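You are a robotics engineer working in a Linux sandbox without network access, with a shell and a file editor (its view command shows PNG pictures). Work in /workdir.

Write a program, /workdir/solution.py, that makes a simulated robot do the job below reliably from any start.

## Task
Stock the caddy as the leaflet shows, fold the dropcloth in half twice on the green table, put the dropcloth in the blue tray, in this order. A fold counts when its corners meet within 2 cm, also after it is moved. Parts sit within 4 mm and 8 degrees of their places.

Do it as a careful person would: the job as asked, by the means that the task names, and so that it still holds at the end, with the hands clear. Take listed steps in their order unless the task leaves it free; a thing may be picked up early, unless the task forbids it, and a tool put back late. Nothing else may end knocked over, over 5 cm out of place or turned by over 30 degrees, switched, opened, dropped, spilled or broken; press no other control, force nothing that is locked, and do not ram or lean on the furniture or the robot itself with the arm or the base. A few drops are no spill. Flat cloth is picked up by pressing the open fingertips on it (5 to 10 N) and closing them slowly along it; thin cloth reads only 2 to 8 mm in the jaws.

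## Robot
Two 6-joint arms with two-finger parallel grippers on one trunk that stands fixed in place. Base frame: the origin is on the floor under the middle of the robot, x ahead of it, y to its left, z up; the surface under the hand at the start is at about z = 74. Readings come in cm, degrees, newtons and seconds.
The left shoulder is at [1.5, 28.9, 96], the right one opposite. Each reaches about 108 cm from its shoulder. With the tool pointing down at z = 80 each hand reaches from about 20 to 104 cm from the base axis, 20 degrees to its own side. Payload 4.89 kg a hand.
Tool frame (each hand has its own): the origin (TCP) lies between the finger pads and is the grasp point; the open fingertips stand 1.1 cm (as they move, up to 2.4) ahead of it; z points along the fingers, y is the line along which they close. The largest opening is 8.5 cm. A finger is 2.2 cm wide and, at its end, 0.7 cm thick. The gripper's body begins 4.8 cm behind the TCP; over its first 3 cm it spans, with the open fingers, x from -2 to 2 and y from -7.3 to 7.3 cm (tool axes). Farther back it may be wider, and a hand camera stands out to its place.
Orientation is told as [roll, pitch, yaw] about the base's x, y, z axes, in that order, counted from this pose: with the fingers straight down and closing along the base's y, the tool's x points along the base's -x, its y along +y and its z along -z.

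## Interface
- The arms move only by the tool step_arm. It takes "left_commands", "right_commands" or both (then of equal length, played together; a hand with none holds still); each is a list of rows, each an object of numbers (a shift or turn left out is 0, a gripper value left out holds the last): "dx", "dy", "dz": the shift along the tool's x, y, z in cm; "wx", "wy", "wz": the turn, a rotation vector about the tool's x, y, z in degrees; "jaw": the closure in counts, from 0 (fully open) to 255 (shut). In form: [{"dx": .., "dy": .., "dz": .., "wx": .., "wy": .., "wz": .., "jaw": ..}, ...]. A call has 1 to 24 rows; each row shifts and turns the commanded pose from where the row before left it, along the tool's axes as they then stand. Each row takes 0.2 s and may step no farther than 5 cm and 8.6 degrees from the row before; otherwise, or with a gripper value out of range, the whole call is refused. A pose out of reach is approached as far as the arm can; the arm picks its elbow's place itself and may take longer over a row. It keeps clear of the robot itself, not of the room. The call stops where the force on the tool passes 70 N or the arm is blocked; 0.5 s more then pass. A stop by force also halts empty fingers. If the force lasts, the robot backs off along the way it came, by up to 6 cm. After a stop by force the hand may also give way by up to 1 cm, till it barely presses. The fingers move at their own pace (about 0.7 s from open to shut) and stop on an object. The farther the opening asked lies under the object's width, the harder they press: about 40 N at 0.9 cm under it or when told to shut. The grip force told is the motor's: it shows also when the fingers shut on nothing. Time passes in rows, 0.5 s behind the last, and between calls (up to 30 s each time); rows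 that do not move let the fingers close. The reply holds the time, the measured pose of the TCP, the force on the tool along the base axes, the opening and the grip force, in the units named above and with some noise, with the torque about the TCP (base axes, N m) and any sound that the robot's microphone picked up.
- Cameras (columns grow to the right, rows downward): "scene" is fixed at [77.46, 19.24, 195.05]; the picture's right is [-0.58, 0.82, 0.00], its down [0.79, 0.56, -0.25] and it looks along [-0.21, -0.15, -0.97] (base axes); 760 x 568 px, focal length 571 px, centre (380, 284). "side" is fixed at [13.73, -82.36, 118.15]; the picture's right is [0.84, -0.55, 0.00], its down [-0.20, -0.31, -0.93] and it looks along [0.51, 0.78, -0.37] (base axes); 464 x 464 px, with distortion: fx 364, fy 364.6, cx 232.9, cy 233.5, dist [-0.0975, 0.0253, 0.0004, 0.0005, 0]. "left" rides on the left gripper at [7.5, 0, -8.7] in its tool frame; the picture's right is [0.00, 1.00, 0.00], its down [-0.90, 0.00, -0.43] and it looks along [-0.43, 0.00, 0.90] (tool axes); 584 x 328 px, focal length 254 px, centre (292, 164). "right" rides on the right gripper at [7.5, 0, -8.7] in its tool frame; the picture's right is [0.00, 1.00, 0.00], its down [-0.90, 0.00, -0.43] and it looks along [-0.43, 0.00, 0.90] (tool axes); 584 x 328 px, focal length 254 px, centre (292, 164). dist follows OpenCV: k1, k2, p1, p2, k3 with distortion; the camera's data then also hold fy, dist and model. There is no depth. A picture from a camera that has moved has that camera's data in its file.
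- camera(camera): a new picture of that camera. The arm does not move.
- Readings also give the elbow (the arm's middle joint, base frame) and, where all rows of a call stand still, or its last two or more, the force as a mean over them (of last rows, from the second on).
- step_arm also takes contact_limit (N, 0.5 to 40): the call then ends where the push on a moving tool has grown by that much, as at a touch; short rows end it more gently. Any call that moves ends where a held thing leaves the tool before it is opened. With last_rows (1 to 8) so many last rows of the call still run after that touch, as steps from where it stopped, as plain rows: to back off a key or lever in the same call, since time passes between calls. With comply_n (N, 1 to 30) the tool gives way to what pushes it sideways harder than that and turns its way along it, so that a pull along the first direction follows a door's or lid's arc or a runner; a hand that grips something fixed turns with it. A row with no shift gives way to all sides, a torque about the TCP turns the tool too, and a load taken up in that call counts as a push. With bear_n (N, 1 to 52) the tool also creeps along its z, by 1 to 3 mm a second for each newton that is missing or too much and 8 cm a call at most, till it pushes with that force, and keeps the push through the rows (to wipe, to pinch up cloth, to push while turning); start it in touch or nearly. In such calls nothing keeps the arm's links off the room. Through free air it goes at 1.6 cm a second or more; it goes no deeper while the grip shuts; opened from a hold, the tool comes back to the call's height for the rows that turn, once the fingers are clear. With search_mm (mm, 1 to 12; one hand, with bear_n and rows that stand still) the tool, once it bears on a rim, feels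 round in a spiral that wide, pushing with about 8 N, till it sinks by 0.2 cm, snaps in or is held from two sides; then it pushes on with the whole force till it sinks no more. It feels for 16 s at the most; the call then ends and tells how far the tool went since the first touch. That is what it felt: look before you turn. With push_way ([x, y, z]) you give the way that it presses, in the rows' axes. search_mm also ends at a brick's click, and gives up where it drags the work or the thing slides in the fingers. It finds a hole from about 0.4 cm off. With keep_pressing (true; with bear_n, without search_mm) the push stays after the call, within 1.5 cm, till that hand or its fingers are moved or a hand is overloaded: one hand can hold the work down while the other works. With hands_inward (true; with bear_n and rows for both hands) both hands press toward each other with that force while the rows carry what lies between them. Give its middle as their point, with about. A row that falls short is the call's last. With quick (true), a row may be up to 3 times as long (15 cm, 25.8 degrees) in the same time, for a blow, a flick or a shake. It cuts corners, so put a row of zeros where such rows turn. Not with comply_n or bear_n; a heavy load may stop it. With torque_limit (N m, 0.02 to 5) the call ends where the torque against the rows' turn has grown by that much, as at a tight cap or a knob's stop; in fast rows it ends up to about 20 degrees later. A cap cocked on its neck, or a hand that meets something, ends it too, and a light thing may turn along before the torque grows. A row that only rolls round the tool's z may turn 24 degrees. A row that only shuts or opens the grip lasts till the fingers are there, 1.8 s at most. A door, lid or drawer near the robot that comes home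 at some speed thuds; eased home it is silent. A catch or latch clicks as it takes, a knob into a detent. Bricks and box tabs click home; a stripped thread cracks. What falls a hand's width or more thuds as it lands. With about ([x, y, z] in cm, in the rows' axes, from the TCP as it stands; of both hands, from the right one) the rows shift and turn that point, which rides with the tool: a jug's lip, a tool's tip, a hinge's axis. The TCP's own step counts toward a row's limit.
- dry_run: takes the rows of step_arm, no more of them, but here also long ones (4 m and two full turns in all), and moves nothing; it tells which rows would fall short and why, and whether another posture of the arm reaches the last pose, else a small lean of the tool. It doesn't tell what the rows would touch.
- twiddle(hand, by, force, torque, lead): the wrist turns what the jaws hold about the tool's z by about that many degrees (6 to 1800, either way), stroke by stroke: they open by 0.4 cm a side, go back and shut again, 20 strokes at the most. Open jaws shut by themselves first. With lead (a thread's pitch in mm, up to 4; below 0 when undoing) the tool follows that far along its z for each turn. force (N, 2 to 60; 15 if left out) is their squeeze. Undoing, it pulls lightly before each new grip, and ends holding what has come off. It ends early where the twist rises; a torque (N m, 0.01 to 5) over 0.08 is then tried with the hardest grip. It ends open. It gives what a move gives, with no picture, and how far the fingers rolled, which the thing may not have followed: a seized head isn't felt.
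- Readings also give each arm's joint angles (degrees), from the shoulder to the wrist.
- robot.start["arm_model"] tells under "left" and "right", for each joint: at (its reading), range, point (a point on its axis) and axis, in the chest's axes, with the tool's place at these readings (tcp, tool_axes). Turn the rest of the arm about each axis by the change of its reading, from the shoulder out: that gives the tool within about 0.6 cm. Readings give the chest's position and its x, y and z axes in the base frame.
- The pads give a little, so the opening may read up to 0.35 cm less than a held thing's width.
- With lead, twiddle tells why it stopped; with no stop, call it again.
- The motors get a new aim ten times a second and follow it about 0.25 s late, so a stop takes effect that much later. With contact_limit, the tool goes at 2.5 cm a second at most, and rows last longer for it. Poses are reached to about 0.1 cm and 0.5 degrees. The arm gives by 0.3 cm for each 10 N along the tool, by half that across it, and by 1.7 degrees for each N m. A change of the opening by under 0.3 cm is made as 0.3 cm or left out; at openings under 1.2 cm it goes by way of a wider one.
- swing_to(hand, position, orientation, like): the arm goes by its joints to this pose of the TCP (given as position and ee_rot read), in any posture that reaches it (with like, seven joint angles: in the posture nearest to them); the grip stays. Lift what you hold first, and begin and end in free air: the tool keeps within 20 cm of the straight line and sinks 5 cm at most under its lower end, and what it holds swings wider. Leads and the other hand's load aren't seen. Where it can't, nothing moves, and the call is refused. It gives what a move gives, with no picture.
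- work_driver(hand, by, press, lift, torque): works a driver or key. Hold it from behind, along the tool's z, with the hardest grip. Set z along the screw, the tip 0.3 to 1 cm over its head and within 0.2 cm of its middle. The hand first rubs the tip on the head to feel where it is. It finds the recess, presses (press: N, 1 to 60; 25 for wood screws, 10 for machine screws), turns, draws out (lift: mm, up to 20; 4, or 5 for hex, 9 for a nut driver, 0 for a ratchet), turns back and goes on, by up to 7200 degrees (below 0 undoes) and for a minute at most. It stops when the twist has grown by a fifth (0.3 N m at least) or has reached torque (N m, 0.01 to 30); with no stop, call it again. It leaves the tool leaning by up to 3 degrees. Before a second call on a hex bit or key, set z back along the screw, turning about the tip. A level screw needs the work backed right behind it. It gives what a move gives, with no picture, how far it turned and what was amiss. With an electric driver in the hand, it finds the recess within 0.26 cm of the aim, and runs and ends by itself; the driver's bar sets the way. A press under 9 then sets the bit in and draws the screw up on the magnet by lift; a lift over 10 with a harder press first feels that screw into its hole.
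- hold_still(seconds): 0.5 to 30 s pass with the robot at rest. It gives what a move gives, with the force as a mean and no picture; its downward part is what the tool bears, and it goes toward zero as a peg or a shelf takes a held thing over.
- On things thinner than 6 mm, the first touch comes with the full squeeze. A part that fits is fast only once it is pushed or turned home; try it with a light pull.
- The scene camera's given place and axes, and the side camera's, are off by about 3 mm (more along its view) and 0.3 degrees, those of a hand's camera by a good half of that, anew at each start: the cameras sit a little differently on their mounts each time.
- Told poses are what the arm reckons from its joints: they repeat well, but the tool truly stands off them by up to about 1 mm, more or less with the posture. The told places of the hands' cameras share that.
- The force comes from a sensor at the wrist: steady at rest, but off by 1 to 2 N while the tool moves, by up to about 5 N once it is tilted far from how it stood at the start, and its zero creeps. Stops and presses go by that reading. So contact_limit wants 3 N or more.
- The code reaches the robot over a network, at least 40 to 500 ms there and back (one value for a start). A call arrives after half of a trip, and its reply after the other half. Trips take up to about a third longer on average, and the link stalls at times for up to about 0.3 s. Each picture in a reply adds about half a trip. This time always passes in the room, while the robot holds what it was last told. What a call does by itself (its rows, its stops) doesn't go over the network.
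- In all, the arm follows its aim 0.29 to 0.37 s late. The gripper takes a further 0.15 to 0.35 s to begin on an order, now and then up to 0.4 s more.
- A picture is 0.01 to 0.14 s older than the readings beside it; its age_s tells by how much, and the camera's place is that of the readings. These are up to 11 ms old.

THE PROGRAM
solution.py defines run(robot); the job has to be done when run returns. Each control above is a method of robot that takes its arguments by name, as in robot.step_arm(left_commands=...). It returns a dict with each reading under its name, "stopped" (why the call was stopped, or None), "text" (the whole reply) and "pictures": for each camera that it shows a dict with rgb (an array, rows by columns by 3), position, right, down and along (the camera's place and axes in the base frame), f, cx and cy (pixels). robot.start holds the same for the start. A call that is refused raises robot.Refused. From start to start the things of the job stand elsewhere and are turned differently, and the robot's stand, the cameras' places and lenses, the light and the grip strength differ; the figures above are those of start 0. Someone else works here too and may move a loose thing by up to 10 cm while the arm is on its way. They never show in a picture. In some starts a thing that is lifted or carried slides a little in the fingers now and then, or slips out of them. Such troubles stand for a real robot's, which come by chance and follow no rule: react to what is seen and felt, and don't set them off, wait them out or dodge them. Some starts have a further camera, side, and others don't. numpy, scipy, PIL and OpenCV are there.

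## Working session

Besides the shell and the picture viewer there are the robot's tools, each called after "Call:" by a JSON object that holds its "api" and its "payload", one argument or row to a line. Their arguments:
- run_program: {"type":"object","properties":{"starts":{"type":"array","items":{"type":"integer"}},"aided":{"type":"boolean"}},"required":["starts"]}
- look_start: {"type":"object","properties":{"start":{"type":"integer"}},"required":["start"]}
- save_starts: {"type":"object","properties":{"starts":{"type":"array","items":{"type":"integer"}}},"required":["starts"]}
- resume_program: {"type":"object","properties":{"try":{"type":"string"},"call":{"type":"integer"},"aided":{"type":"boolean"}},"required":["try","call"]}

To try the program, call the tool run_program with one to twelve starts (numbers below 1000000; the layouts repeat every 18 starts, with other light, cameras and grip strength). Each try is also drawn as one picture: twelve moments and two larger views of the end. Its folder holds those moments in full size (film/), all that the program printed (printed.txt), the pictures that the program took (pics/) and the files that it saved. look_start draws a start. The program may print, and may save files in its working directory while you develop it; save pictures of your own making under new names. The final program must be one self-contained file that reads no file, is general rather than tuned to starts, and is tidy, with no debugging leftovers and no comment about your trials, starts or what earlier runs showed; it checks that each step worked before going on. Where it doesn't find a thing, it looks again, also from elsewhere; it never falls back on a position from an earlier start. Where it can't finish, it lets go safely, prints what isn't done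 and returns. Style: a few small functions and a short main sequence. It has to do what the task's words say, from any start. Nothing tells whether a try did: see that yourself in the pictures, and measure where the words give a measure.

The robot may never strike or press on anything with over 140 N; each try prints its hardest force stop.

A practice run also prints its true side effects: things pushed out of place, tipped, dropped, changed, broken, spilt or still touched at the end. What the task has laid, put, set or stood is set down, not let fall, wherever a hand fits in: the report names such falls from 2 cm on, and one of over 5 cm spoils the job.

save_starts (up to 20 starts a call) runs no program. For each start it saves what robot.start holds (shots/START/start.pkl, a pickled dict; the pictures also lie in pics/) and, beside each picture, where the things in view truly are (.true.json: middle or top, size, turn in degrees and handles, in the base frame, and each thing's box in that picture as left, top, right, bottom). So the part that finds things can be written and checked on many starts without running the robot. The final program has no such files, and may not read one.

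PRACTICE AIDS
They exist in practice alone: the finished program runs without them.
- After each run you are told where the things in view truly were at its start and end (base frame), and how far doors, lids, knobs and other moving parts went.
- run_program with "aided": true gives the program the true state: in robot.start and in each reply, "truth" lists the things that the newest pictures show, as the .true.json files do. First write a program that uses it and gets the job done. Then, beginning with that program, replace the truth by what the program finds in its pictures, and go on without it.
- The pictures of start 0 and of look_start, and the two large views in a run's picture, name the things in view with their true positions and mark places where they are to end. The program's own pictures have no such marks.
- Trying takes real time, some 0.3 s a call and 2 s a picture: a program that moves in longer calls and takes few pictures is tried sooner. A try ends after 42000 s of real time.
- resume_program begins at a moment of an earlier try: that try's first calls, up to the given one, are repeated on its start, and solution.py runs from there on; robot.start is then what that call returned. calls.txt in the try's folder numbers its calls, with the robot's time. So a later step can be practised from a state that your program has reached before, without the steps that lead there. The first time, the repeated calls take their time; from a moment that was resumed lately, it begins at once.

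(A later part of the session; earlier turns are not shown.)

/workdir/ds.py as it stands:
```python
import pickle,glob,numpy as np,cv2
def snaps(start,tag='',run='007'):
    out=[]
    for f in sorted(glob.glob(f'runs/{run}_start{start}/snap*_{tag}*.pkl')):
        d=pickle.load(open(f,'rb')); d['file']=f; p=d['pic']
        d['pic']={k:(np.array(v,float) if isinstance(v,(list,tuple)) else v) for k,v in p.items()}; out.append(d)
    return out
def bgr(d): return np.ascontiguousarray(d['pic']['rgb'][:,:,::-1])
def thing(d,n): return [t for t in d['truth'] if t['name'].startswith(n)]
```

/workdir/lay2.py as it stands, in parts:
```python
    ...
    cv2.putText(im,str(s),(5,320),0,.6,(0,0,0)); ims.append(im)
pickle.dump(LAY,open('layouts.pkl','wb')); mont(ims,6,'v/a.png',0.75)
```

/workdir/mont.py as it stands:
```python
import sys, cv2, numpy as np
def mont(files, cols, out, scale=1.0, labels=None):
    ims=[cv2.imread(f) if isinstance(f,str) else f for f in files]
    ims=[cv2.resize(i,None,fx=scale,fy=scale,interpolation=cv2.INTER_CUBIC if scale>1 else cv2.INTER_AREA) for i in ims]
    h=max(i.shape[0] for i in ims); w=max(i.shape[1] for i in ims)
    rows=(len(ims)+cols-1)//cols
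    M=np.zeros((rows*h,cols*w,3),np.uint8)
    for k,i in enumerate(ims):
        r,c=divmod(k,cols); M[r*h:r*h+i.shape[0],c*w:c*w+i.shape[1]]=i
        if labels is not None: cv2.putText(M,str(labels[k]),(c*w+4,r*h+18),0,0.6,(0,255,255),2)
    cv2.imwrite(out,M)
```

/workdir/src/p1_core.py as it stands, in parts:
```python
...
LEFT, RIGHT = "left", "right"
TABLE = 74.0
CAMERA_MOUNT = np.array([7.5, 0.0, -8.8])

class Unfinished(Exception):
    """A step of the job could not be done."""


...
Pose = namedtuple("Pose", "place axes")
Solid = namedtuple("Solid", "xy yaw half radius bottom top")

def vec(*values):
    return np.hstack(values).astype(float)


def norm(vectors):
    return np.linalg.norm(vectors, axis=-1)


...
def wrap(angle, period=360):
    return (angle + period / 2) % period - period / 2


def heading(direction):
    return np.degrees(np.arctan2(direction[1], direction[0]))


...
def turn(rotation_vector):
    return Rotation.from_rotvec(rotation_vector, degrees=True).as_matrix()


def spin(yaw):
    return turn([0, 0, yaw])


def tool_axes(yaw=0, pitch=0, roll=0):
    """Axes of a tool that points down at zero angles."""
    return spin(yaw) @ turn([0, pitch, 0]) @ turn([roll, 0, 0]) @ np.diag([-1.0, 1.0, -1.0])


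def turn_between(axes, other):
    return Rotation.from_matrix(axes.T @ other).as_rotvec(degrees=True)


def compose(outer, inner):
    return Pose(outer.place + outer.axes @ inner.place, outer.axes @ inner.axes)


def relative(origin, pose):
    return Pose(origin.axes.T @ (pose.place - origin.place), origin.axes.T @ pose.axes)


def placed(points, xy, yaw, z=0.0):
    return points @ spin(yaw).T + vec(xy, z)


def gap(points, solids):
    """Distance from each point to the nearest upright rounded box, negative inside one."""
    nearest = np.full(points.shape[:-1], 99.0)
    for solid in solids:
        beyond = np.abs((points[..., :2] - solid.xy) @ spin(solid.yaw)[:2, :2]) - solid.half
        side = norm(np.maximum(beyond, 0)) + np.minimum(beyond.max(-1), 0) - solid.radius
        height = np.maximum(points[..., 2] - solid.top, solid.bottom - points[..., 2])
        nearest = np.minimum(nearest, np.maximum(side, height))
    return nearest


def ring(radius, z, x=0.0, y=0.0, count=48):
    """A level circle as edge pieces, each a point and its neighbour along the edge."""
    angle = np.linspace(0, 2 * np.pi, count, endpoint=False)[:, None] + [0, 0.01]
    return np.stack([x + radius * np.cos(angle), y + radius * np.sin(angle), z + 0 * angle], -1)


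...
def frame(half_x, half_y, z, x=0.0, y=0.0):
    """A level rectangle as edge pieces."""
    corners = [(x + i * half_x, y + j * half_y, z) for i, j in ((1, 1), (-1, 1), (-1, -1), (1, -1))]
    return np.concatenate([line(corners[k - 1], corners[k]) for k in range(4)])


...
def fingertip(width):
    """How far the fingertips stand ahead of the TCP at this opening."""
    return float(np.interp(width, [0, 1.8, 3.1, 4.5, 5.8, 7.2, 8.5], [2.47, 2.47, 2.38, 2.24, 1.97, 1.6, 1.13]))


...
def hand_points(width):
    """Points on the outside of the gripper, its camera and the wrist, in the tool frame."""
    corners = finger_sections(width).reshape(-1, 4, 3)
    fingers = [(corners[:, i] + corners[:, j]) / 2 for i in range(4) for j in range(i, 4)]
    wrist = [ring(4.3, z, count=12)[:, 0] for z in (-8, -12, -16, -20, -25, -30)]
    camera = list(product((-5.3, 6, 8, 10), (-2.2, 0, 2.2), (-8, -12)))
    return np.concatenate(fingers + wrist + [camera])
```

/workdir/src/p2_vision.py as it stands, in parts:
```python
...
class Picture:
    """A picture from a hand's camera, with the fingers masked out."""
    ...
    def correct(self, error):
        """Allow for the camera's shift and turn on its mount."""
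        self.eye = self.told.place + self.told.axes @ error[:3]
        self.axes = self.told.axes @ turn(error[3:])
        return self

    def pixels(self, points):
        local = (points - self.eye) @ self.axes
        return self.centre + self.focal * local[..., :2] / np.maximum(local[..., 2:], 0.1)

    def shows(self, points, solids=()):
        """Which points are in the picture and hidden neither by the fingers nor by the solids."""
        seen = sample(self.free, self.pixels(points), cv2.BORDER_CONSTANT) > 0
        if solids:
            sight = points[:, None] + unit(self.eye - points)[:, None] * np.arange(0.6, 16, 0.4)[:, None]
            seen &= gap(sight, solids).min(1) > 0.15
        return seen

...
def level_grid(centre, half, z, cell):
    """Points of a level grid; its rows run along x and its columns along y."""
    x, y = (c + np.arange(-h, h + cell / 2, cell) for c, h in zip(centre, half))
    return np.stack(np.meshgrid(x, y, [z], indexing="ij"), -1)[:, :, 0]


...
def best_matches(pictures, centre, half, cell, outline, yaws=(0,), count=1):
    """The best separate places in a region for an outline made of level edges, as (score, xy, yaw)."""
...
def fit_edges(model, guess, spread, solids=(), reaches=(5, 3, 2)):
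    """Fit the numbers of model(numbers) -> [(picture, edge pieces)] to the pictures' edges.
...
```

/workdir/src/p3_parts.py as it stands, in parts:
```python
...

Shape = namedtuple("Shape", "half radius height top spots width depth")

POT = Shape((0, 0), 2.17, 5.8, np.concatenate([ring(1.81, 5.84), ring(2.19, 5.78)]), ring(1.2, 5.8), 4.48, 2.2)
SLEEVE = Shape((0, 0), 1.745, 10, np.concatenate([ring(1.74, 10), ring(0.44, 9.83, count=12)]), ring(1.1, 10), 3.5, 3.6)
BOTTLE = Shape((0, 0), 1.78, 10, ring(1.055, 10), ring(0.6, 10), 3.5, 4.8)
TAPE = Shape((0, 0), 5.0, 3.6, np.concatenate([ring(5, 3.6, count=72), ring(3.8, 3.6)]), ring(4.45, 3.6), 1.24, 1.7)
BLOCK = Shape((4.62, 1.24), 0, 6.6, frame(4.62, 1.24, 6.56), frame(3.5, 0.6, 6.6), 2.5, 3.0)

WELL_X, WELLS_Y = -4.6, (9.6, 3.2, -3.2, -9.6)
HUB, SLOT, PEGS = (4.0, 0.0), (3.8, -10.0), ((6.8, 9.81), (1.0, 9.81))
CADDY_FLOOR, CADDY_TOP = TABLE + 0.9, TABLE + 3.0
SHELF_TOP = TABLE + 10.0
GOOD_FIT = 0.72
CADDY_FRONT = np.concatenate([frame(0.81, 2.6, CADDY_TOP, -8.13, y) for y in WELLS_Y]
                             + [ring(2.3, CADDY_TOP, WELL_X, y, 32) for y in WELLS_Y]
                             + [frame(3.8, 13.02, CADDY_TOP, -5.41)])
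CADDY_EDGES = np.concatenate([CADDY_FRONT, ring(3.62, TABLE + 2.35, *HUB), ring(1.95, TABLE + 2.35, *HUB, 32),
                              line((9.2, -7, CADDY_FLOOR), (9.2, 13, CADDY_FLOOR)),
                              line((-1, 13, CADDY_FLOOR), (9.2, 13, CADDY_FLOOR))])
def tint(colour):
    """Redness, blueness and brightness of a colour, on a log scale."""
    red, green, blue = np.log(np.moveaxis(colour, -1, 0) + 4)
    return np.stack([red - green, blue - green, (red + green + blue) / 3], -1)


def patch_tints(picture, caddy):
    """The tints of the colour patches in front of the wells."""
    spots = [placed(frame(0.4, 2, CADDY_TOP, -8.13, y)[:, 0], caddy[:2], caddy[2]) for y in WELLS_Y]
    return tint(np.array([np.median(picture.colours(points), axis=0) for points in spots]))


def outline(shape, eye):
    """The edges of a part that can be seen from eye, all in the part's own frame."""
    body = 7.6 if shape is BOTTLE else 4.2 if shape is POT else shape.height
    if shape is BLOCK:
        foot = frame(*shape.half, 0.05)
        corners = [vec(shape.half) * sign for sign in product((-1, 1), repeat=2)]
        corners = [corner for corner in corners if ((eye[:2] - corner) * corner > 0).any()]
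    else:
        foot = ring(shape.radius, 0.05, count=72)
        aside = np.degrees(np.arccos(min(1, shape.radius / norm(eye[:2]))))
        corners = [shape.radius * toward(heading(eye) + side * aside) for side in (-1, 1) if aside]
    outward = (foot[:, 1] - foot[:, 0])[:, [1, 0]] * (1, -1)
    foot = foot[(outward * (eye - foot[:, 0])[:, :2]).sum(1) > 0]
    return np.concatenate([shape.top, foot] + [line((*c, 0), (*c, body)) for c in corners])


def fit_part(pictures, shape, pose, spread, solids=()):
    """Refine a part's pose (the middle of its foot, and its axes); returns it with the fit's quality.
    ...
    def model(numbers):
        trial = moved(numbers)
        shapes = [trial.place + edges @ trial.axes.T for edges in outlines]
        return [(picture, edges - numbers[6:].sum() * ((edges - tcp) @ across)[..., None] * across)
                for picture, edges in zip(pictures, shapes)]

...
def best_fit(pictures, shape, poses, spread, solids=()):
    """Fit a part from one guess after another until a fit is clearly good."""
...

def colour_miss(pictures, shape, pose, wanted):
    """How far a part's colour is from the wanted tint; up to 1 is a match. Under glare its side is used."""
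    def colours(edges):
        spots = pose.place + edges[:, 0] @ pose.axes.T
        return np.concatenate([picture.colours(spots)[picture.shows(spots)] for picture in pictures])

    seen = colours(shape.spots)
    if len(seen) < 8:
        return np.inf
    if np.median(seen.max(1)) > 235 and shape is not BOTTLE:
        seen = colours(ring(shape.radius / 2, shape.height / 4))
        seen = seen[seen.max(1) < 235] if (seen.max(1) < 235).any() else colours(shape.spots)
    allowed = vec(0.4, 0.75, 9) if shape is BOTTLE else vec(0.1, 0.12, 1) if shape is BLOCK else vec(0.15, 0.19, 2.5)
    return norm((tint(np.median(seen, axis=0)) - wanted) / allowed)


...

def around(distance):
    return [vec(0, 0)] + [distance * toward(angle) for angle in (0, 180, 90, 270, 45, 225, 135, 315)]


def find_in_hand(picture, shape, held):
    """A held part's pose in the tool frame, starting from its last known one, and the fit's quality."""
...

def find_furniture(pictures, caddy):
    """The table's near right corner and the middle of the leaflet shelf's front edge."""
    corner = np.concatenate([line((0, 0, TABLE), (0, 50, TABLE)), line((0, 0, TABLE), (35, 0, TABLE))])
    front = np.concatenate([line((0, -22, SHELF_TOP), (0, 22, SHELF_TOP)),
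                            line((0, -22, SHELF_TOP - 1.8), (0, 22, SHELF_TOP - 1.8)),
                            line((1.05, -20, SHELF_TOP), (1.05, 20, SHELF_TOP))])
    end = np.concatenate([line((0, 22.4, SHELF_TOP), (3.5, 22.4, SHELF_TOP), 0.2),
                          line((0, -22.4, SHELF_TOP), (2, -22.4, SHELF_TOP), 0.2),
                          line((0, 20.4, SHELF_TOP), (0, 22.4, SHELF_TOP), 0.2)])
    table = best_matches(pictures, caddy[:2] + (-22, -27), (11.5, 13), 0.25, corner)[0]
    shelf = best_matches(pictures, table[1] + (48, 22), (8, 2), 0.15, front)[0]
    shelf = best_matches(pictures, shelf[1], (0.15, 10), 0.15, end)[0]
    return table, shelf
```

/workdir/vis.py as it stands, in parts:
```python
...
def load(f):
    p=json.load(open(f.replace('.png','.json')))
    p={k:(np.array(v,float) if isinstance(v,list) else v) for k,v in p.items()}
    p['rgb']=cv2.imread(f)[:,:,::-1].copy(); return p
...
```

```bash
cd /workdir
python3 - <<'E'
s=open('src/p1_core.py').read()
s=s.replace('''class Unfinished(Exception):
    """A step of the job could not be done."""
''','''class Setback(Exception):
    """A step did not work out; it may be tried again."""


class Unfinished(Exception):
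    """A step of the job could not be done."""
''')
s=s.replace('Solid = namedtuple("Solid", "xy yaw half radius bottom top")','Solid = namedtuple("Solid", "xy yaw half radius bottom top lean", defaults=[0])')
s=s.replace('''        beyond = np.abs((points[..., :2] - solid.xy) @ spin(solid.yaw)[:2, :2]) - solid.half
''','''        offset = points[..., :2] - solid.xy - (points[..., 2:] - solid.bottom) * (solid.lean, 0)
        beyond = np.abs(offset @ spin(solid.yaw)[:2, :2]) - solid.half
''')
s=s.replace('''def placed(''','''def shifted(pose, shift):
    return Pose(pose.place + shift, pose.axes)


def at_height(pose, z):
    return Pose(vec(pose.place[:2], z), pose.axes)


def between(start, end, share):
    return Pose(start.place + (end.place - start.place) * share,
                start.axes @ turn(turn_between(start.axes, end.axes) * share))


def spread_out(pose, points):
    """Points given in a pose's own frame, in the base frame."""
    return pose.place + points @ pose.axes.T


def placed(''')
s=s.replace('''    return np.concatenate(fingers + wrist + [camera])
''','''    return np.concatenate(fingers + wrist + [camera])


# ---------------------------------------------------------------- moving

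def row_between(start, end):
    step = vec(relative(start, end).place, turn_between(start.axes, end.axes))
    return dict(zip(("dx", "dy", "dz", "wx", "wy", "wz"), step.tolist()))


def jaw_counts(width):
    return int(np.clip(round((8.52 - width) / 0.0334), 0, 255))


class Arms:
    """Both arms, with the poses they were last told and their latest readings."""

    def __init__(self, robot):
        self.robot, self.reading = robot, robot.start
        self.aim = {hand: self.pose(hand) for hand in (LEFT, RIGHT)}
        self.camera_error = {hand: np.zeros(6) for hand in (LEFT, RIGHT)}

    def pose(self, hand):
        return Pose(vec(*self.reading[hand + "_position"]), tool_axes(*self.reading[hand + "_ee_rot"][::-1]))

    def width(self, hand):
        return self.reading[hand + "_grip_width"]

    def squeeze(self, hand):
        return self.reading[hand + "_grip_force"]

    def force(self, hand):
        return vec(*self.reading[hand + "_ft_force"])

    def look(self, hand):
        data = self.robot.camera(camera=hand)["pictures"][hand]
        return Picture(data, self.pose(hand), self.width(hand)).correct(self.camera_error[hand])

    def reaches(self, ways):
        """Whether the hands can pass through their lists of poses."""
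        rows = {hand + "_commands": [row_between(*pair) for pair in zip([self.aim[hand]] + way, way)]
                for hand, way in ways.items()}
        try:
            return "short" not in self.robot.dry_run(**rows)["text"]
        except self.robot.Refused:
            return False

    def send(self, rows, **options):
        self.reading = self.robot.step_arm(**{hand + "_commands": rows[hand] for hand in rows}, **options)
        note(self.reading, rows, options)

    def follow(self, ways, step=4.5, width=None, **options):
        """Move the hands together through their lists of poses; tells whether they got to the end."""
        if not self.reaches(ways):
            raise Setback("a pose is out of reach")
        tracks = {hand: [self.aim[hand]] for hand in ways}
        for leg, stride in enumerate(np.broadcast_to(step, len(next(iter(ways.values()))))):
            ends = {hand: (tracks[hand][-1], way[leg]) for hand, way in ways.items()}
            count = 1 + int(max(max(norm(b.place - a.place) / stride, norm(turn_between(a.axes, b.axes)) / 8)
                                for a, b in ends.values()))
            for hand in ways:
                tracks[hand] += [between(*ends[hand], (k + 1) / count) for k in range(count)]
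        for first in range(1, len(next(iter(tracks.values()))), 24):
            pieces = {hand: [self.aim[hand]] + track[first:first + 24] for hand, track in tracks.items()}
            jaw = {} if width is None else {"jaw": jaw_counts(width)}
            self.send({hand: [row_between(*pair) | jaw for pair in zip(piece, piece[1:])]
                       for hand, piece in pieces.items()}, **options)
            if not all([self.arrived(hand, piece[-1]) for hand, piece in pieces.items()]):
                return False
        return True

    def arrived(self, hand, aim):
        """Bring the hand's aim up to date after a call, and tell whether the hand got there."""
        pose = self.pose(hand)
        miss = max(norm(pose.place - aim.place), norm(turn_between(pose.axes, aim.axes)) / 4)
        failed = bool(self.reading["stopped"]) or miss > 1.2
        self.aim[hand] = pose if failed or (miss > 0.2 and norm(self.force(hand)) < 2.5) else aim
        return not failed

    def go(self, ways, **options):
        """Like follow, for moves that nothing should stop."""
        if not self.follow(ways, **options):
            raise Setback(self.reading["stopped"] or "a move fell short")

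    def move(self, hand, *poses, **options):
        self.go({hand: list(poses)}, **options)

    def feel(self, hand, *poses, limit=6, step=0.45):
        """Move slowly and stop at a touch; tells whether the way was free."""
        return self.follow({hand: list(poses)}, step=step, contact_limit=limit)

    def grip(self, hands, width):
        self.send({hand: [{"jaw": jaw_counts(width)}] for hand in hands})

    def view(self, hand, eye, yaw=0, pitch=15, width=None):
        """A picture from eye, or from as near to it as the arm reaches."""
        for lean, back in ((0, 0), (12, 0), (24, 2), (24, 8), (36, 14)):
            axes = tool_axes(yaw, pitch - lean)
            pose = Pose(vec(*eye) - (back, 0, 0) - axes @ CAMERA_MOUNT, axes)
            if self.reaches({hand: [pose]}):
                self.move(hand, pose, width=width)
                break
        return self.look(hand)
''')
open('src/p1_core.py','w').write(s)
s=open('src/p3_parts.py').read()
a=s.index('def colour_miss('); b=s.index('def around(')
s=s[:a]+'''def has_colour(pictures, part, pose):
    """Whether the top of a thing at this pose has the part's colour rather than that of one like it."""
    spots = spread_out(pose, part.shape.spots[:, 0])
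    colours = np.concatenate([picture.colours(spots)[picture.shows(spots)] for picture in pictures])
    if len(colours) < 8:
        return False
    misses = norm((tint(np.median(colours, axis=0)) - [part.tint, *part.rivals]) / part.shape.tolerance)
    return misses[0] < 1 and misses[0] == misses.min()


def find_standing(pictures, part, centre, half, cell):
    """Poses at which such a part stands upright in a region, the best first."""
    shape, found = part.shape, []
    yaws = range(-90, 90, 4) if shape is BLOCK else (0,)
    for score, xy, yaw in best_matches(pictures, centre, half, cell, shape.top + (0, 0, TABLE), yaws, 14):
        poses = [Pose(vec(xy + shift, TABLE), spin(yaw)) for shift in around(0.45)]
        if score > 0.2 and has_colour(pictures, part, poses[0]):
            pose, quality = best_fit(pictures, shape, poses, STANDING)
            found.append((score + quality, Pose(vec(pose.place[:2], TABLE), spin(heading(pose.axes[:, 0])))))
    note("found", part.name, [(round(score, 2), pose.place[:2]) for score, pose in found[:3]])
    return [pose for score, pose in sorted(found, key=lambda entry: -entry[0]) if score > 1]


'''+s[b:]
s=s.replace('"half radius height top spots width depth")','"half radius height top spots tolerance width depth")')
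a=s.index('POT = '); b=s.index('WELL_X')
s=s[:a]+'''POT = Shape((0, 0), 2.17, 5.8, np.concatenate([ring(1.81, 5.84), ring(2.19, 5.78)]), ring(1.2, 5.8),
            (0.22, 0.22, 2.5), 4.48, 2.2)
SLEEVE = Shape((0, 0), 1.745, 10, np.concatenate([ring(1.74, 10), ring(0.44, 9.83, count=12)]), ring(1.1, 10),
               (0.32, 0.4, 2.5), 3.5, 3.6)
BOTTLE = Shape((0, 0), 1.78, 10, ring(1.055, 10), ring(0.6, 10), (0.4, 0.8, 9), 3.5, 4.8)
TAPE = Shape((0, 0), 5.0, 3.6, np.concatenate([ring(5, 3.6, count=72), ring(3.8, 3.6)]), ring(4.45, 3.6),
             (0.25, 0.25, 2.5), 1.24, 1.7)
BLOCK = Shape((4.62, 1.24), 0, 6.6, frame(4.62, 1.24, 6.56), frame(3.5, 0.6, 6.6), (0.1, 0.12, 1.2), 2.5, 3.0)

'''+s[b:]
s=s.replace("GOOD_FIT = 0.72\n","GOOD_FIT, FAIR_FIT = 0.72, 0.52\nSTANDING = (1, 1, 0.01, 0.03, 0.03, 5)\n")
s=s.replace("corners = [vec(shape.half) * sign","corners = [vec(4.6, 1.16) * sign")
s=s.replace("shapes = [trial.place + edges @ trial.axes.T for edges in outlines]","shapes = [spread_out(trial, edges) for edges in outlines]")
a=s.index('def find_furniture(')
s=s[:a]+'''def find_caddy(pictures, centre, half):
    """The caddy's x, y and yaw in a region, or None."""
    score, xy, yaw = best_matches(pictures, centre, half, 0.2, CADDY_FRONT, range(-45, 46, 3))[0]
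    caddy, quality = fit_caddy(pictures, vec(xy, yaw))
    note("caddy found", score, caddy, quality)
    return caddy if quality > 0.6 else None


def fit_caddy(pictures, caddy, solids=()):
    def model(numbers):
        return [(picture, placed(CADDY_EDGES, numbers[:2], numbers[2])) for picture in pictures]

    return fit_edges(model, caddy, vec(1, 1, 3), solids, (7, 5, 3, 2))


def calibrate(pictures, caddy):
    """The caddy's pose and how the camera sits on its mount, from views of the caddy from several sides."""
    def model(numbers):
        return [(picture.correct(numbers[3:]), placed(CADDY_EDGES, numbers[:2], numbers[2])) for picture in pictures]

    spread = vec(1, 1, 3, 0.2, 0.2, 0.2, 0.3, 0.3, 0.3)
    numbers, quality = fit_edges(model, vec(caddy, np.zeros(6)), spread, (), (7, 5, 3, 2))
    note("calibrated", numbers, quality)
    if quality < 0.65:
        raise Setback("the views of the caddy do not agree")
    return numbers[:3], numbers[3:]


'''+s[a:]
s=s.replace('''    table = best_matches(pictures, caddy[:2] + (-22, -27), (11.5, 13), 0.25, corner)[0]
    shelf = best_matches(pictures, table[1] + (48, 22), (8, 2), 0.15, front)[0]
    shelf = best_matches(pictures, shelf[1], (0.15, 10), 0.15, end)[0]
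    return table, shelf
''','''    table = best_matches(pictures, caddy[:2] + (-19, -24), (9, 11), 0.25, corner)[0][1]
    shelf = best_matches(pictures, table + (48, 23), (8, 1), 0.15, front)[0][1]
    return table, best_matches(pictures, shelf, (0.08, 10), 0.15, end)[0][1]
''')
open('src/p3_parts.py','w').write(s)
E
cat > src/p4_stock.py <<'E'

# ---------------------------------------------------------------- stocking the caddy

CARRY = TABLE + 12.5
Grasp = namedtuple("Grasp", "tool hover over exit")


class Part:
    """A part, its seat in the caddy's frame, and the height at which it meets that seat."""

    def __init__(self, name, shape, colour, seat, rim, rivals=()):
        self.name, self.shape, self.tint, self.rivals = name, shape, colour, rivals
        self.seat, self.rim = vec(*seat), rim
        self.pose, self.held, self.seated = None, None, False


def leaflet_parts(patches):
    """The parts in the leaflet's order; each pot belongs in the well behind the patch of its colour."""
    white = patches[norm(patches[:, :2]).argmin()]
    return [Part("sanding block", BLOCK, white + (0.03, -0.02, -1.1), SLOT, CADDY_TOP),
            Part("tape roll", TAPE, white + (-0.49, 0.49, -0.4), HUB, TABLE + 2.4),
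            Part("filler bottle", BOTTLE, white + (0.62, -0.85, -0.7), HUB, TABLE + 2.4),
            *(Part("roller sleeve", SLEEVE, white + (0.03, -0.58, -0.4), peg, TABLE + 6) for peg in PEGS),
            *(Part("sample pot", POT, patch, (WELL_X, y), CADDY_TOP, patches) for patch, y in zip(patches, WELLS_Y))]


def solid_of(shape, pose):
    radius = shape.radius + 0.07 * (shape is POT)
    return Solid(pose.place[:2], heading(pose.axes[:, 0]), vec(*shape.half), radius,
                 pose.place[2], pose.place[2] + shape.height)


class Bench:
    """Where the caddy, the parts and the furniture were last seen."""

    def __init__(self, caddy, corner, shelf, parts):
        self.caddy, self.corner, self.shelf, self.parts = caddy, corner, shelf, parts

    def in_caddy(self, xy, z):
        return Pose(placed(vec(*xy, z), self.caddy[:2], self.caddy[2]), spin(self.caddy[2]))

    def caddy_solids(self):
        blocks = [((0, 0), (9.2, 13), 0, CADDY_FLOOR), ((-5.4, 0), (3.8, 13), 0, CADDY_TOP),
                  (SLOT, (5.2, 1.9), 0, CADDY_TOP), *((peg, (0, 0), 0.35, TABLE + 6) for peg in PEGS)]
        return [Solid(self.in_caddy(xy, 0).place[:2], self.caddy[2], vec(*half), radius, TABLE, top)
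                for xy, half, radius, top in blocks]

    def part_solids(self, without=None):
        poses = [(part, self.in_caddy(part.seat, CADDY_FLOOR) if part.seated else part.pose) for part in self.parts]
        return [solid_of(part.shape, pose) for part, pose in poses if pose and part is not without]

    def furniture(self):
        """The table, and the leaflet's stand with its shelf, legs and sloping board."""
        return [Solid(self.corner + (35, 63), 0, vec(35, 63), 0, 0, TABLE),
                Solid(self.shelf + (10, 0), 0, vec(10, 22.4), 0, SHELF_TOP - 1.8, SHELF_TOP),
                Solid(self.shelf + (12.5, 0), 0, vec(10, 20), 0, TABLE, SHELF_TOP),
                Solid(self.shelf + (11, 0), 0, vec(10, 21.5), 0, SHELF_TOP, SHELF_TOP + 27, 0.72)]

    def solids(self, without=None):
        return self.furniture() + self.caddy_solids() + self.part_solids(without)


def survey_views(arms, caddy):
    """Pictures that together cover the table around the caddy."""
    rise(arms, RIGHT)
    eyes = ((2, 4, 38, 18), (4, 25, 40, 15), (18, 22, 40, 10), (18, 4, 40, 10), (22, -9, 35, 12))
    return [arms.view(RIGHT, vec(caddy[:2] + (x, y), TABLE + z), 0, pitch, 1.5) for x, y, z, pitch in eyes]


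def rise(arms, hand, height=CARRY + 6):
    if arms.aim[hand].place[2] < height - 0.5:
        arms.move(hand, at_height(arms.aim[hand], height), step=3)


def study_bench(arms):
    """Find the caddy, calibrate the right camera on it, then find the furniture and the parts."""
    for eye in ((42, -35), (58, -35), (45, -10), (35, -55), (45, 15)):
        first = arms.view(RIGHT, vec(*eye, TABLE + 48), width=1.5)
        caddy = find_caddy([first], vec(*eye) + (8, 0), (28, 32))
        if caddy is not None:
            break
    else:
        raise Setback("the caddy was not found")
    views = ((-3, -4, 30, 70, 15), (-3, 4, 30, -70, 15), (-5, 0, 34, 0, 20))
    close = [arms.view(RIGHT, vec(caddy[:2] + (x, y), TABLE + z), yaw, pitch) for x, y, z, yaw, pitch in views]
    wide = survey_views(arms, caddy)
    caddy, arms.camera_error[RIGHT] = calibrate([first, wide[0], *close], caddy)
    pictures = [picture.correct(arms.camera_error[RIGHT]) for picture in [first, *close, *wide]]
    bench = Bench(caddy, *find_furniture(pictures, caddy), leaflet_parts(patch_tints(close[-1], caddy)))
    note("bench", bench.caddy, bench.corner - caddy[:2], bench.shelf - caddy[:2])
    find_parts(pictures, bench)
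    return bench


def find_parts(pictures, bench):
    """Note where each part that is not yet seated stands."""
    low, high = bench.corner - 1, vec(bench.shelf[0] + 2, bench.caddy[1] + 45)
    for part in bench.parts:
        part.pose = None
    for part in bench.parts:
        if not part.seated:
            others = bench.part_solids()
            found = find_standing(pictures, part, (low + high) / 2, (high - low) / 2, 0.2)
            part.pose = next((pose for pose in found if gap(pose.place + (0, 0, 2), others) > 1), None)


def survey(arms, bench):
    pictures = survey_views(arms, bench.caddy)
    locate_caddy(pictures[0], bench, bench.part_solids())
    find_parts(pictures, bench)


def locate_caddy(picture, bench, solids):
    caddy, quality = fit_caddy([picture], bench.caddy, solids)
    note("caddy", caddy, quality)
    if quality < 0.6:
        caddy = find_caddy([picture], bench.caddy[:2], (13, 13))
    if caddy is None:
        raise Setback("the caddy is not where it was")
    bench.caddy = caddy


def locate_part(arms, part):
    """Measure a part from close above."""
    if part.pose is None:
        raise Setback("it was not found")
    rise(arms, RIGHT)
    picture = arms.view(RIGHT, vec(part.pose.place[:2] - (8, 0), CARRY + 14), 0, 0, part.shape.width + 1.4)
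    found = find_standing([picture], part, part.pose.place[:2], (1.5, 1.5), 0.1)
    if not found:
        raise Setback("it is no longer where it was")
    part.pose = found[0]


def grasp_poses(shape, pose):
    """Tool poses that would hold a standing part, each with a cost for being awkward."""
    yaws, offsets, rolls = range(-120, 121, 15), (0,), (0,)
    if shape is BLOCK:
        yaws = [wrap(heading(pose.axes[:, 0]) + flip) for flip in (0, 180)]
        offsets, rolls = (0, -1.5, 1.5, -3, 3, -3.8, 3.8), (0, -7, 7)
    sides = (-4.38, 4.38) if shape is TAPE else (0,)
    pitches = (0, -15, 15, -30, 30, -45, 45, -60, 60)
    for yaw, pitch, roll, offset, side, share in product(yaws, pitches, rolls, offsets, sides, (1, 0.7)):
        axes = tool_axes(yaw, pitch, roll)
        pad = pose.place + placed(vec(offset, side, shape.height - shape.depth * share + 1), (0, 0), yaw)
        cost = abs(yaw) / 400 + abs(offset) / 15 + abs(pitch) / 50 + 0.5 * bool(pitch or roll) + 0.7 * (1 - share)
        yield cost, Pose(pad - axes[:, 2] * (fingertip(shape.width) - 1), axes)


def check_grasp(bench, part, tool):
    """The way to and from a grasp, and the least room that the hand and the part have on it."""
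    shape, solids = part.shape, bench.solids(part)
    hand = spread_out(tool, hand_points(shape.width + 1.4))
    body = hand[(hand - tool.place) @ tool.axes[:, 2] < -5]
    back = -6 * tool.axes[:, 2]
    over = back + (0, 0, max(0, CARRY + 1.5 - hand[:, 2].min() - back[2]))
    room = min(gap(hand + vec(0, 0, 0), solids).min(), gap(body, [solid_of(shape, part.pose)]).min(),
               *(gap(hand + back + (over - back) * share, solids).min() for share in (0, 0.3, 0.6)))
    rim = spread_out(part.pose, shape.top[:, 0])
    overlap = rim[:, 0].max() - bench.shelf[0] + 1.2 if rim[:, 1].min() < bench.shelf[1] + 23.5 else 0
    exits = [vec(0, 0, 0.4)]
    if overlap > 0:
        exits = [vec(-overlap, overlap * slant, 0.4) for slant in (0, -0.6, 0.6, -1.2, 1.2, -2, 2)]
    both = np.concatenate([hand, rim])
    rooms = [min(gap(both + way + (0, 0, lift), solids).min() for lift in (0, 3, 6)) for way in exits]
    best = int(np.argmax(np.minimum(rooms, 0.8)))
    return min(room, rooms[best]), Grasp(tool, shifted(tool, back), shifted(tool, over), exits[best])


def plan_grasp(arms, bench, part):
    """The least awkward grasp that has room and is in reach, or None."""
    rated = []
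    for cost, tool in sorted(grasp_poses(part.shape, part.pose), key=lambda entry: entry[0]):
        if len(rated) > 6 and max(entry[0] for entry in rated) > 1.1 - cost:
            break
        room, grasp = check_grasp(bench, part, tool)
        if room > 0.25:
            rated.append((min(room, 1.1) - cost, room, grasp))
    for _, room, grasp in sorted(rated, key=lambda entry: -entry[0])[:25]:
        if arms.reaches({RIGHT: [grasp.over, grasp.hover, grasp.tool, shifted(grasp.tool, grasp.exit + (0, 0, 12.5))]}):
            note("grasp", part.name, room, grasp.tool.place, grasp.tool.axes[:, 2], heading(-grasp.tool.axes[:, 0]), grasp.exit)
            return grasp
    return None


def holds(arms, part):
    return abs(arms.width(RIGHT) - part.shape.width) < 0.4 and arms.squeeze(RIGHT) > 4


def pick_up(arms, part, grasp):
    """Take a part and lift it over the others; its pose in the tool frame goes into part.held."""
    shape = part.shape
    arms.move(RIGHT, grasp.over, width=shape.width + 1.4)
    if arms.feel(RIGHT, grasp.hover, grasp.tool):
        guesses = [shifted(part.pose, vec(shift, 0)) for shift in around(0.4)]
        pose, quality = best_fit([arms.look(RIGHT)], shape, guesses, STANDING)
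        note("before closing", pose.place - part.pose.place, quality)
        if quality > FAIR_FIT - 0.1 and norm(pose.place - part.pose.place) < 0.6:
            arms.grip([RIGHT], shape.width - (0.4 if shape is TAPE else 0.7))
    if not holds(arms, part):
        arms.grip([RIGHT], shape.width + 1.4)
        arms.move(RIGHT, grasp.hover, grasp.over, step=1.5)
        raise Setback("the fingers did not get hold of it")
    part.held, part.pose = relative(grasp.tool, part.pose), None
    out = shifted(grasp.tool, grasp.exit)
    up = shifted(out, (0, 0, CARRY - TABLE - grasp.exit[2]))
    arms.move(RIGHT, out, out, up, up, step=(0.8, 1, 3, 1))


def carrying(held, pose):
    """The tool pose that brings a held part to this pose."""
    return compose(pose, relative(held, Pose(np.zeros(3), np.eye(3))))


def plan_release(arms, bench, part, spot, turns):
    """Of the part's possible turns at a spot, the one that leaves the hand most room; None if there is none."""
    hand, solids, rated = hand_points(part.shape.width + 0.8), bench.solids(part), []
    for angle in turns:
        tool = carrying(part.held, Pose(spot.place, spot.axes @ spin(angle)))
        room = gap(spread_out(tool, hand), solids).min()
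        if room > 0.05:
            rated.append((min(room, 0.7) - abs(wrap(heading(tool.axes[:, 1]) - 90)) / 100, angle, tool))
    for _, angle, tool in sorted(rated, key=lambda entry: -entry[0])[:12]:
        if arms.reaches({RIGHT: [shifted(tool, (0, 0, CARRY - spot.place[2])), tool]}):
            return angle
    return None


def measure_held(arms, bench, part):
    """Measure the part in the fingers and the caddy under it in one picture."""
    if not holds(arms, part):
        raise Setback("it slipped out of the fingers")
    picture = arms.look(RIGHT)
    held, quality = find_in_hand(picture, part.shape, part.held)
    note("held", held.place - part.held.place, turn_between(part.held.axes, held.axes), quality)
    if quality > FAIR_FIT:
        part.held = held
    locate_caddy(picture, bench, bench.part_solids() + [solid_of(part.shape, compose(picture.tool, part.held))])


def insert(arms, bench, part):
    """Lower the held part into its seat; tells whether it went in."""
    turns = (0, 180) if part.shape is BLOCK else range(0, 360, 5)
    angle = plan_release(arms, bench, part, bench.in_caddy(part.seat, CADDY_FLOOR), turns)
    if angle is None:
        return False

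    def tool(xy, z):
        spot = bench.in_caddy(xy, z)
        return carrying(part.held, Pose(spot.place, spot.axes @ spin(angle)))

    for shift in [vec(0, 0), *around(0.14)[:5]]:
        arms.move(RIGHT, tool((WELL_X, part.seat[1]), CARRY), step=4)
        measure_held(arms, bench, part)
        above, start = tool(part.seat + shift, CARRY), tool(part.seat + shift, part.rim + 0.7)
        arms.move(RIGHT, above, above, start, step=2.5)
        error = vec((compose(arms.pose(RIGHT), part.held).place - compose(start, part.held).place)[:2], 0)
        end = shifted(tool(part.seat + shift, CADDY_FLOOR - 0.1), -error)
        arms.feel(RIGHT, shifted(start, -error), end, limit=5, step=0.3)
        foot = compose(arms.pose(RIGHT), part.held).place[2]
        note("insert", part.name, shift, error, foot)
        if holds(arms, part) and foot < (part.rim + 0.35 if part.shape is TAPE else CADDY_FLOOR + 0.5):
            return True
        arms.move(RIGHT, above, above, step=2)
    return False


def let_go(arms, part):
    arms.grip([RIGHT], part.shape.width + 0.8)
    part.held = None
    clear = shifted(arms.aim[RIGHT], -6 * arms.aim[RIGHT].axes[:, 2])
    arms.move(RIGHT, clear, at_height(clear, max(clear.place[2], CARRY + 6)), step=(2, 3))


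def set_aside(arms, bench, part):
    """Stand the held part on the roomiest free spot of the table."""
    spots = level_grid(bench.caddy[:2] + (13, 12), (14, 18), TABLE + 2, 2).reshape(-1, 3)
    shelf = Solid(bench.shelf + (7, 0), 0, vec(10, 24), 0, TABLE, SHELF_TOP)
    cloth_side = Solid(bench.caddy[:2] + (0, 56), 0, vec(60, 30), 0, TABLE, SHELF_TOP)
    room = gap(spots, bench.caddy_solids()[1:] + bench.part_solids(part) + [shelf, cloth_side]
               + [bench.caddy_solids()[0]._replace(top=SHELF_TOP)])
    for index in np.argsort(-room)[:6]:
        spot = Pose(vec(spots[index, :2], TABLE), np.eye(3))
        angle = plan_release(arms, bench, part, spot, (0, 180) if part.shape is BLOCK else range(0, 360, 15))
        if angle is not None:
            down = carrying(part.held, Pose(spot.place, spin(angle)))
            above = shifted(down, (0, 0, CARRY - TABLE))
            arms.move(RIGHT, at_height(arms.aim[RIGHT], max(arms.aim[RIGHT].place[2], above.place[2])), above, above,
                      shifted(down, (0, 0, 2.5)), step=3)
            arms.feel(RIGHT, shifted(down, (0, 0, -0.3)), limit=4, step=0.3)
            part.pose = Pose(spot.place, spin(angle))
            return let_go(arms, part)
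    raise Unfinished(f"there is no room to put the {part.name} down")


def is_seated(pictures, bench, part):
    seat = bench.in_caddy(part.seat, CADDY_FLOOR)
    pose, quality = fit_part(pictures, part.shape, seat, (0.3, 0.3, 0.2, 1, 1, 2), bench.part_solids(part))
    note("seated?", part.name, pose.place - seat.place, quality)
    return quality > 0.42 and norm(pose.place - seat.place) < 0.7


def make_room(arms, bench, part):
    """Move the nearest loose neighbour of a part out of the way."""
    others = [other for other in bench.parts if other.pose and other is not part]
    for other in sorted(others, key=lambda other: norm(other.pose.place - part.pose.place))[:2]:
        locate_part(arms, other)
        grasp = plan_grasp(arms, bench, other)
        if grasp:
            pick_up(arms, other, grasp)
            return set_aside(arms, bench, other)
    raise Setback("there is no room to take hold of it")


def advance(arms, bench, part):
    """Bring a part into its seat, or at least a step nearer to that."""
    locate_part(arms, part)
    grasp = plan_grasp(arms, bench, part)
    if grasp is None:
        return make_room(arms, bench, part)
    pick_up(arms, part, grasp)
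    if grasp.tool.axes[2, 2] > -0.999 or not insert(arms, bench, part):
        return set_aside(arms, bench, part)
    let_go(arms, part)
    part.seated = is_seated([arms.look(RIGHT)], bench, part)


def recover(arms, bench):
    """After a setback: put down what is held and look the table over again."""
    for part in bench.parts:
        if part.held and holds(arms, part):
            set_aside(arms, bench, part)
        part.held = None
    survey(arms, bench)


def stock_caddy(arms, bench):
    for part in bench.parts:
        for _ in range(7):
            try:
                advance(arms, bench, part)
            except Setback as setback:
                print(f"{part.name}: {setback}")
                recover(arms, bench)
            if part.seated:
                break
        else:
            raise Unfinished(f"the {part.name} is not in the caddy")

E
cat > src/p9_main.py <<'E'

# ---------------------------------------------------------------- the job

def run(robot):
    arms = Arms(robot)
    arms.move(LEFT, Pose(vec(45, 45, 108), tool_axes()))
    bench = study_bench(arms)
    stock_caddy(arms, bench)
E
cat > dev.py <<'E'

# dev hooks
import pickle as _pk, time as _tm, sys as _sys, builtins as _bi
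np.set_printoptions(precision=2,suppress=True,linewidth=200)
_LOG=open('log.txt','w',buffering=1); _T0=_tm.time(); _N=[0]
def _f(x):
    if isinstance(x,(float,np.floating)): return f'{x:.2f}'
    if isinstance(x,(list,tuple)): return '('+' '.join(map(_f,x))+')'
    return str(x)
def _who():
    f=_sys._getframe(2); n=[]
    while f and len(n)<2:
        c=f.f_code.co_name
        if c not in('send','follow','go','move','feel','grip','look','view','_look','<listcomp>','rise'): n.append(c)
        f=f.f_back
    return n[0]
def note(*a):
    if isinstance(a[0],dict) and 'stopped' in a[0]:
        r=a[0]
        for h in a[1]: _bi.print('  >',_who(),h[0],len(a[1][h]),r[h+'_position'],r[h+'_ee_rot'],'F',r[h+'_ft_force'],'w',r[h+'_grip_width'],r[h+'_grip_force'],'t',r['time_s'],round(_tm.time()-_T0),(r['stopped'] or '')[:110],file=_LOG)
    else: _bi.print(*map(_f,a),file=_LOG)
def print(*a): _bi.print(*a); note('PRINT',*a)
def _look(self,hand):
    r=self.robot.camera(camera=hand); d=r['pictures'][hand]; _N[0]+=1; tag=_who(); self.truth=r.get('truth')
    _pk.dump(dict(pic=d,truth=r.get('truth'),tcp=tuple(self.pose(hand)),w=self.width(hand),tag=tag,hand=hand,err=self.camera_error[hand]),open(f'snap{_N[0]:03d}_{tag}.pkl','wb'))
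    note('  snap',_N[0],tag,hand[0])
    return Picture(d,self.pose(hand),self.width(hand)).correct(self.camera_error[hand])
Arms.look=_look
_reaches=Arms.reaches
def _r(self,ways):
    ok=_reaches(self,ways)
    if not ok: note('  unreachable',[(h[0],[p.place for p in w]) for h,w in ways.items()])
    return ok
Arms.reaches=_r
E
cat > build.py <<'E'
import sys,glob,re
src=''.join(open(f).read() for f in sorted(glob.glob('/workdir/src/p*.py')))
if 'final' in sys.argv: src=re.sub(r'^ *note\(.*\n','',src,flags=re.M)
else:
    src+=open('/workdir/dev.py').read()
    for f in sys.argv[1:]: src+='\n'+open(f).read()
open('/workdir/solution.py','w').write(src); compile(src,'s','exec'); print(src.count('\n'),'lines')
E
cat > dv.py <<'E'
import glob
def note(*a): pass
for f in sorted(glob.glob('/workdir/src/p[1-8]*.py')): exec(compile(open(f).read(),f,'exec'))
from ds import *
from mont import mont
import time
np.set_printoptions(precision=2,suppress=True,linewidth=200)
def P(d,err=None): return Picture(d['pic'],Pose(*d['tcp']),d['w']).correct(d.get('err',np.zeros(6)) if err is None else err)
def draw(pic,edges,solids=(),gain=1,s=2,col=(0,0,255),im=None):
    if im is None: im=cv2.resize((np.clip(pic.rgb[:,:,::-1]*gain/255,0,1)**0.7*255).astype(np.uint8),None,fx=s,fy=s,interpolation=cv2.INTER_CUBIC)
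    for u,v in pic.pixels(edges[pic.shows(edges[:,0],solids),0]): cv2.circle(im,(int(u*s*16-8),int(v*s*16-8)),10,col,-1,cv2.LINE_AA,4)
    return im
E
cat > t10.py <<'E'
exec(open('dv.py').read())
ERR=pickle.load(open('err.pkl','rb')); LAY=pickle.load(open('layouts.pkl','rb'))
for s in range(19,30):
    S=snaps(s); c=LAY[s-18][0]; pics=[P(d,ERR[s]) for d in S[:9]]; t0=time.time()
    b=Bench(vec(c,0),*find_furniture(pics,c),leaflet_parts(patch_tints(pics[1],vec(c,0)))); find_parts(pics,b)
    N=['sanding','painter','wall','mini','mini','sage','brick','slate','trim']
    print(s,b.corner-c,b.shelf-c,np.array([min(norm(p.pose.place[:2]-t['centre'][:2]) for t in LAY[s-18][1] if t['name'].startswith(n)) if p.pose else 99 for p,n in zip(b.parts,N)]),round(time.time()-t0))
class A:
    def reaches(s,w): return True
for l,(c,T) in LAY.items():
    b=Bench(vec(c,0),c-(13.5,20),c+(35.7,3),leaflet_parts(np.zeros((4,3)))); used=[]; o=[]; t0=time.time()
    for p,n in zip(b.parts,N):
        t=[t for t in T if t['name'].startswith(n) and all(norm(vec(*t['centre'])-u)>1 for u in used)]
        if t: used.append(vec(*t[0]['centre'])); p.pose=Pose(vec(t[0]['centre'][:2],74),spin(t[0]['yaw']+90))
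    for p,n in zip(b.parts,N):
        if p.pose:
            g=plan_grasp(A(),b,p)
            if g is None: o.append(n[:3]+' NONE')
            else:
                r=check_grasp(b,p,g.tool)[0]; tilt=np.degrees(np.arccos(-g.tool.axes[2,2].clip(-1,1))); p.held=relative(g.tool,p.pose)
                a=plan_release(A(),b,p,b.in_caddy(p.seat,CADDY_FLOOR),(0,180) if p.shape is BLOCK else range(0,360,5))
                ty=None if a is None else round(wrap(heading(carrying(p.held,Pose(vec(0,0,0),spin(a))).axes[:,1])-90))
                if r<.8 or tilt>1 or ty is None or abs(ty)>3: o.append(f'{n[:3]} r{r:.1f} t{tilt:.0f} y{ty}')
        p.seated=True; p.pose=None
    print(l,' | '.join(o),round(time.time()-t0))
E
python3 t10.py
```

```text
19 [-13.4 -19.9] [35.77  3.  ] [0.06 0.11 0.08 0.12 0.14 0.1  0.11 0.07 0.13] 18
20 [-13.4 -19.9] [36.07  2.7 ] [0.16 0.15 0.17 0.09 0.08 0.12 0.13 0.16 0.11] 21
21 [-13.4 -19.9] [35.77  3.  ] [0.08 0.07 0.14 0.06 0.13 0.02 0.08 0.12 0.04] 15
22 [-13.4 -19.9] [36.22  3.15] [0.03 0.07 0.08 0.07 0.05 0.08 0.09 0.11 0.04] 18
23 [-13.4 -19.9] [35.92  3.  ] [0.07 0.02 0.03 0.08 0.04 0.05 0.04 0.06 0.05] 25
24 [-13.4 -19.9] [35.77  3.  ] [0.04 0.01 0.08 0.1  0.08 0.07 0.04 0.09 0.02] 12
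25 [-13.4 -19.9] [35.92  3.  ] [0.06 0.12 0.07 0.01 0.03 0.07 0.02 0.07 0.08] 14
26 [-13.4 -19.9] [35.62  3.  ] [0.04 0.14 0.12 0.16 0.11 0.1  0.17 0.07 0.11] 21
27 [-13.4 -19.9] [35.77  3.15] [0.16 0.12 0.05 0.05 0.13 0.09 0.09 0.14 0.11] 18
28 [-13.4  -19.65] [35.77  3.1 ] [0.08 0.13 0.09 0.05 0.09 0.1  0.19 0.09 0.12] 20
29 [-13.4 -19.9] [35.77  3.  ] [0.08 0.13 0.04 0.09 0.07 0.09 0.09 0.07 0.08] 24
0 pai r1.2 t0 y-36 | bri r1.6 t0 y38 | sla r3.6 t0 y37 | tri r2.9 t0 y37 2
1 bri r2.9 t0 y40 | sla r1.1 t0 y-40 | tri r3.9 t0 y-37 2
2 pai r1.3 t0 y-36 | bri r1.5 t0 y37 | sla r3.9 t0 y-36 | tri r2.9 t0 y-37 2
3 bri r3.9 t0 y38 | sla r1.9 t0 y37 | tri r2.9 t0 y-36 2
4 san NONE | pai r1.2 t0 y38 | bri r2.9 t0 y38 | sla r1.9 t0 y36 | tri r3.9 t0 y-37 26
5 pai r2.0 t0 y-35 | bri r1.4 t0 y39 | sla r3.9 t0 y-40 | tri r2.9 t0 y36 3
6 pai r1.7 t0 y36 | bri r2.8 t0 y39 | sla r2.9 t0 y-37 | tri r3.8 t0 y37 2
7 pai r1.2 t0 y37 | bri r3.9 t0 y36 | sla r2.6 t0 y-40 | tri r3.9 t0 y-37 3
8 bri r3.8 t0 y39 | sla r3.9 t0 y37 | tri r2.9 t0 y36 1
9 pai r2.0 t0 y-36 | bri r2.9 t0 y38 | sla r3.8 t0 y-36 | tri r2.4 t0 y-36 2
10 bri r3.9 t0 y38 | sla r3.9 t0 y36 | tri r2.9 t0 y-36 2
11 pai r1.1 t0 y36 | bri r1.6 t0 y38 | sla r1.1 t0 y-37 | tri r2.9 t0 y37 2
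12 pai r2.0 t0 y38 | bri r3.9 t0 y38 | sla r3.2 t0 y-37 | tri r3.9 t0 y40 2
13 pai r1.2 t0 y-36 | bri r2.9 t0 y40 | sla r3.9 t0 y36 | tri r3.9 t0 y40 2
14 bri r3.9 t0 y38 | sla r3.9 t0 y-36 | tri r3.9 t0 y37 5
15 pai r2.0 t0 y-36 | bri r3.9 t0 y40 | sla r3.9 t0 y37 | tri r2.9 t0 y37 2
16 pai r1.2 t0 y-35 | sag r1.0 t15 y-1 | bri r3.9 t0 y40 | sla r3.9 t0 y-37 | tri r2.9 t0 y-37 7
17 pai r1.2 t0 y38 | bri r2.8 t0 y39 | sla r3.2 t0 y36 | tri r3.9 t0 y37 2
```

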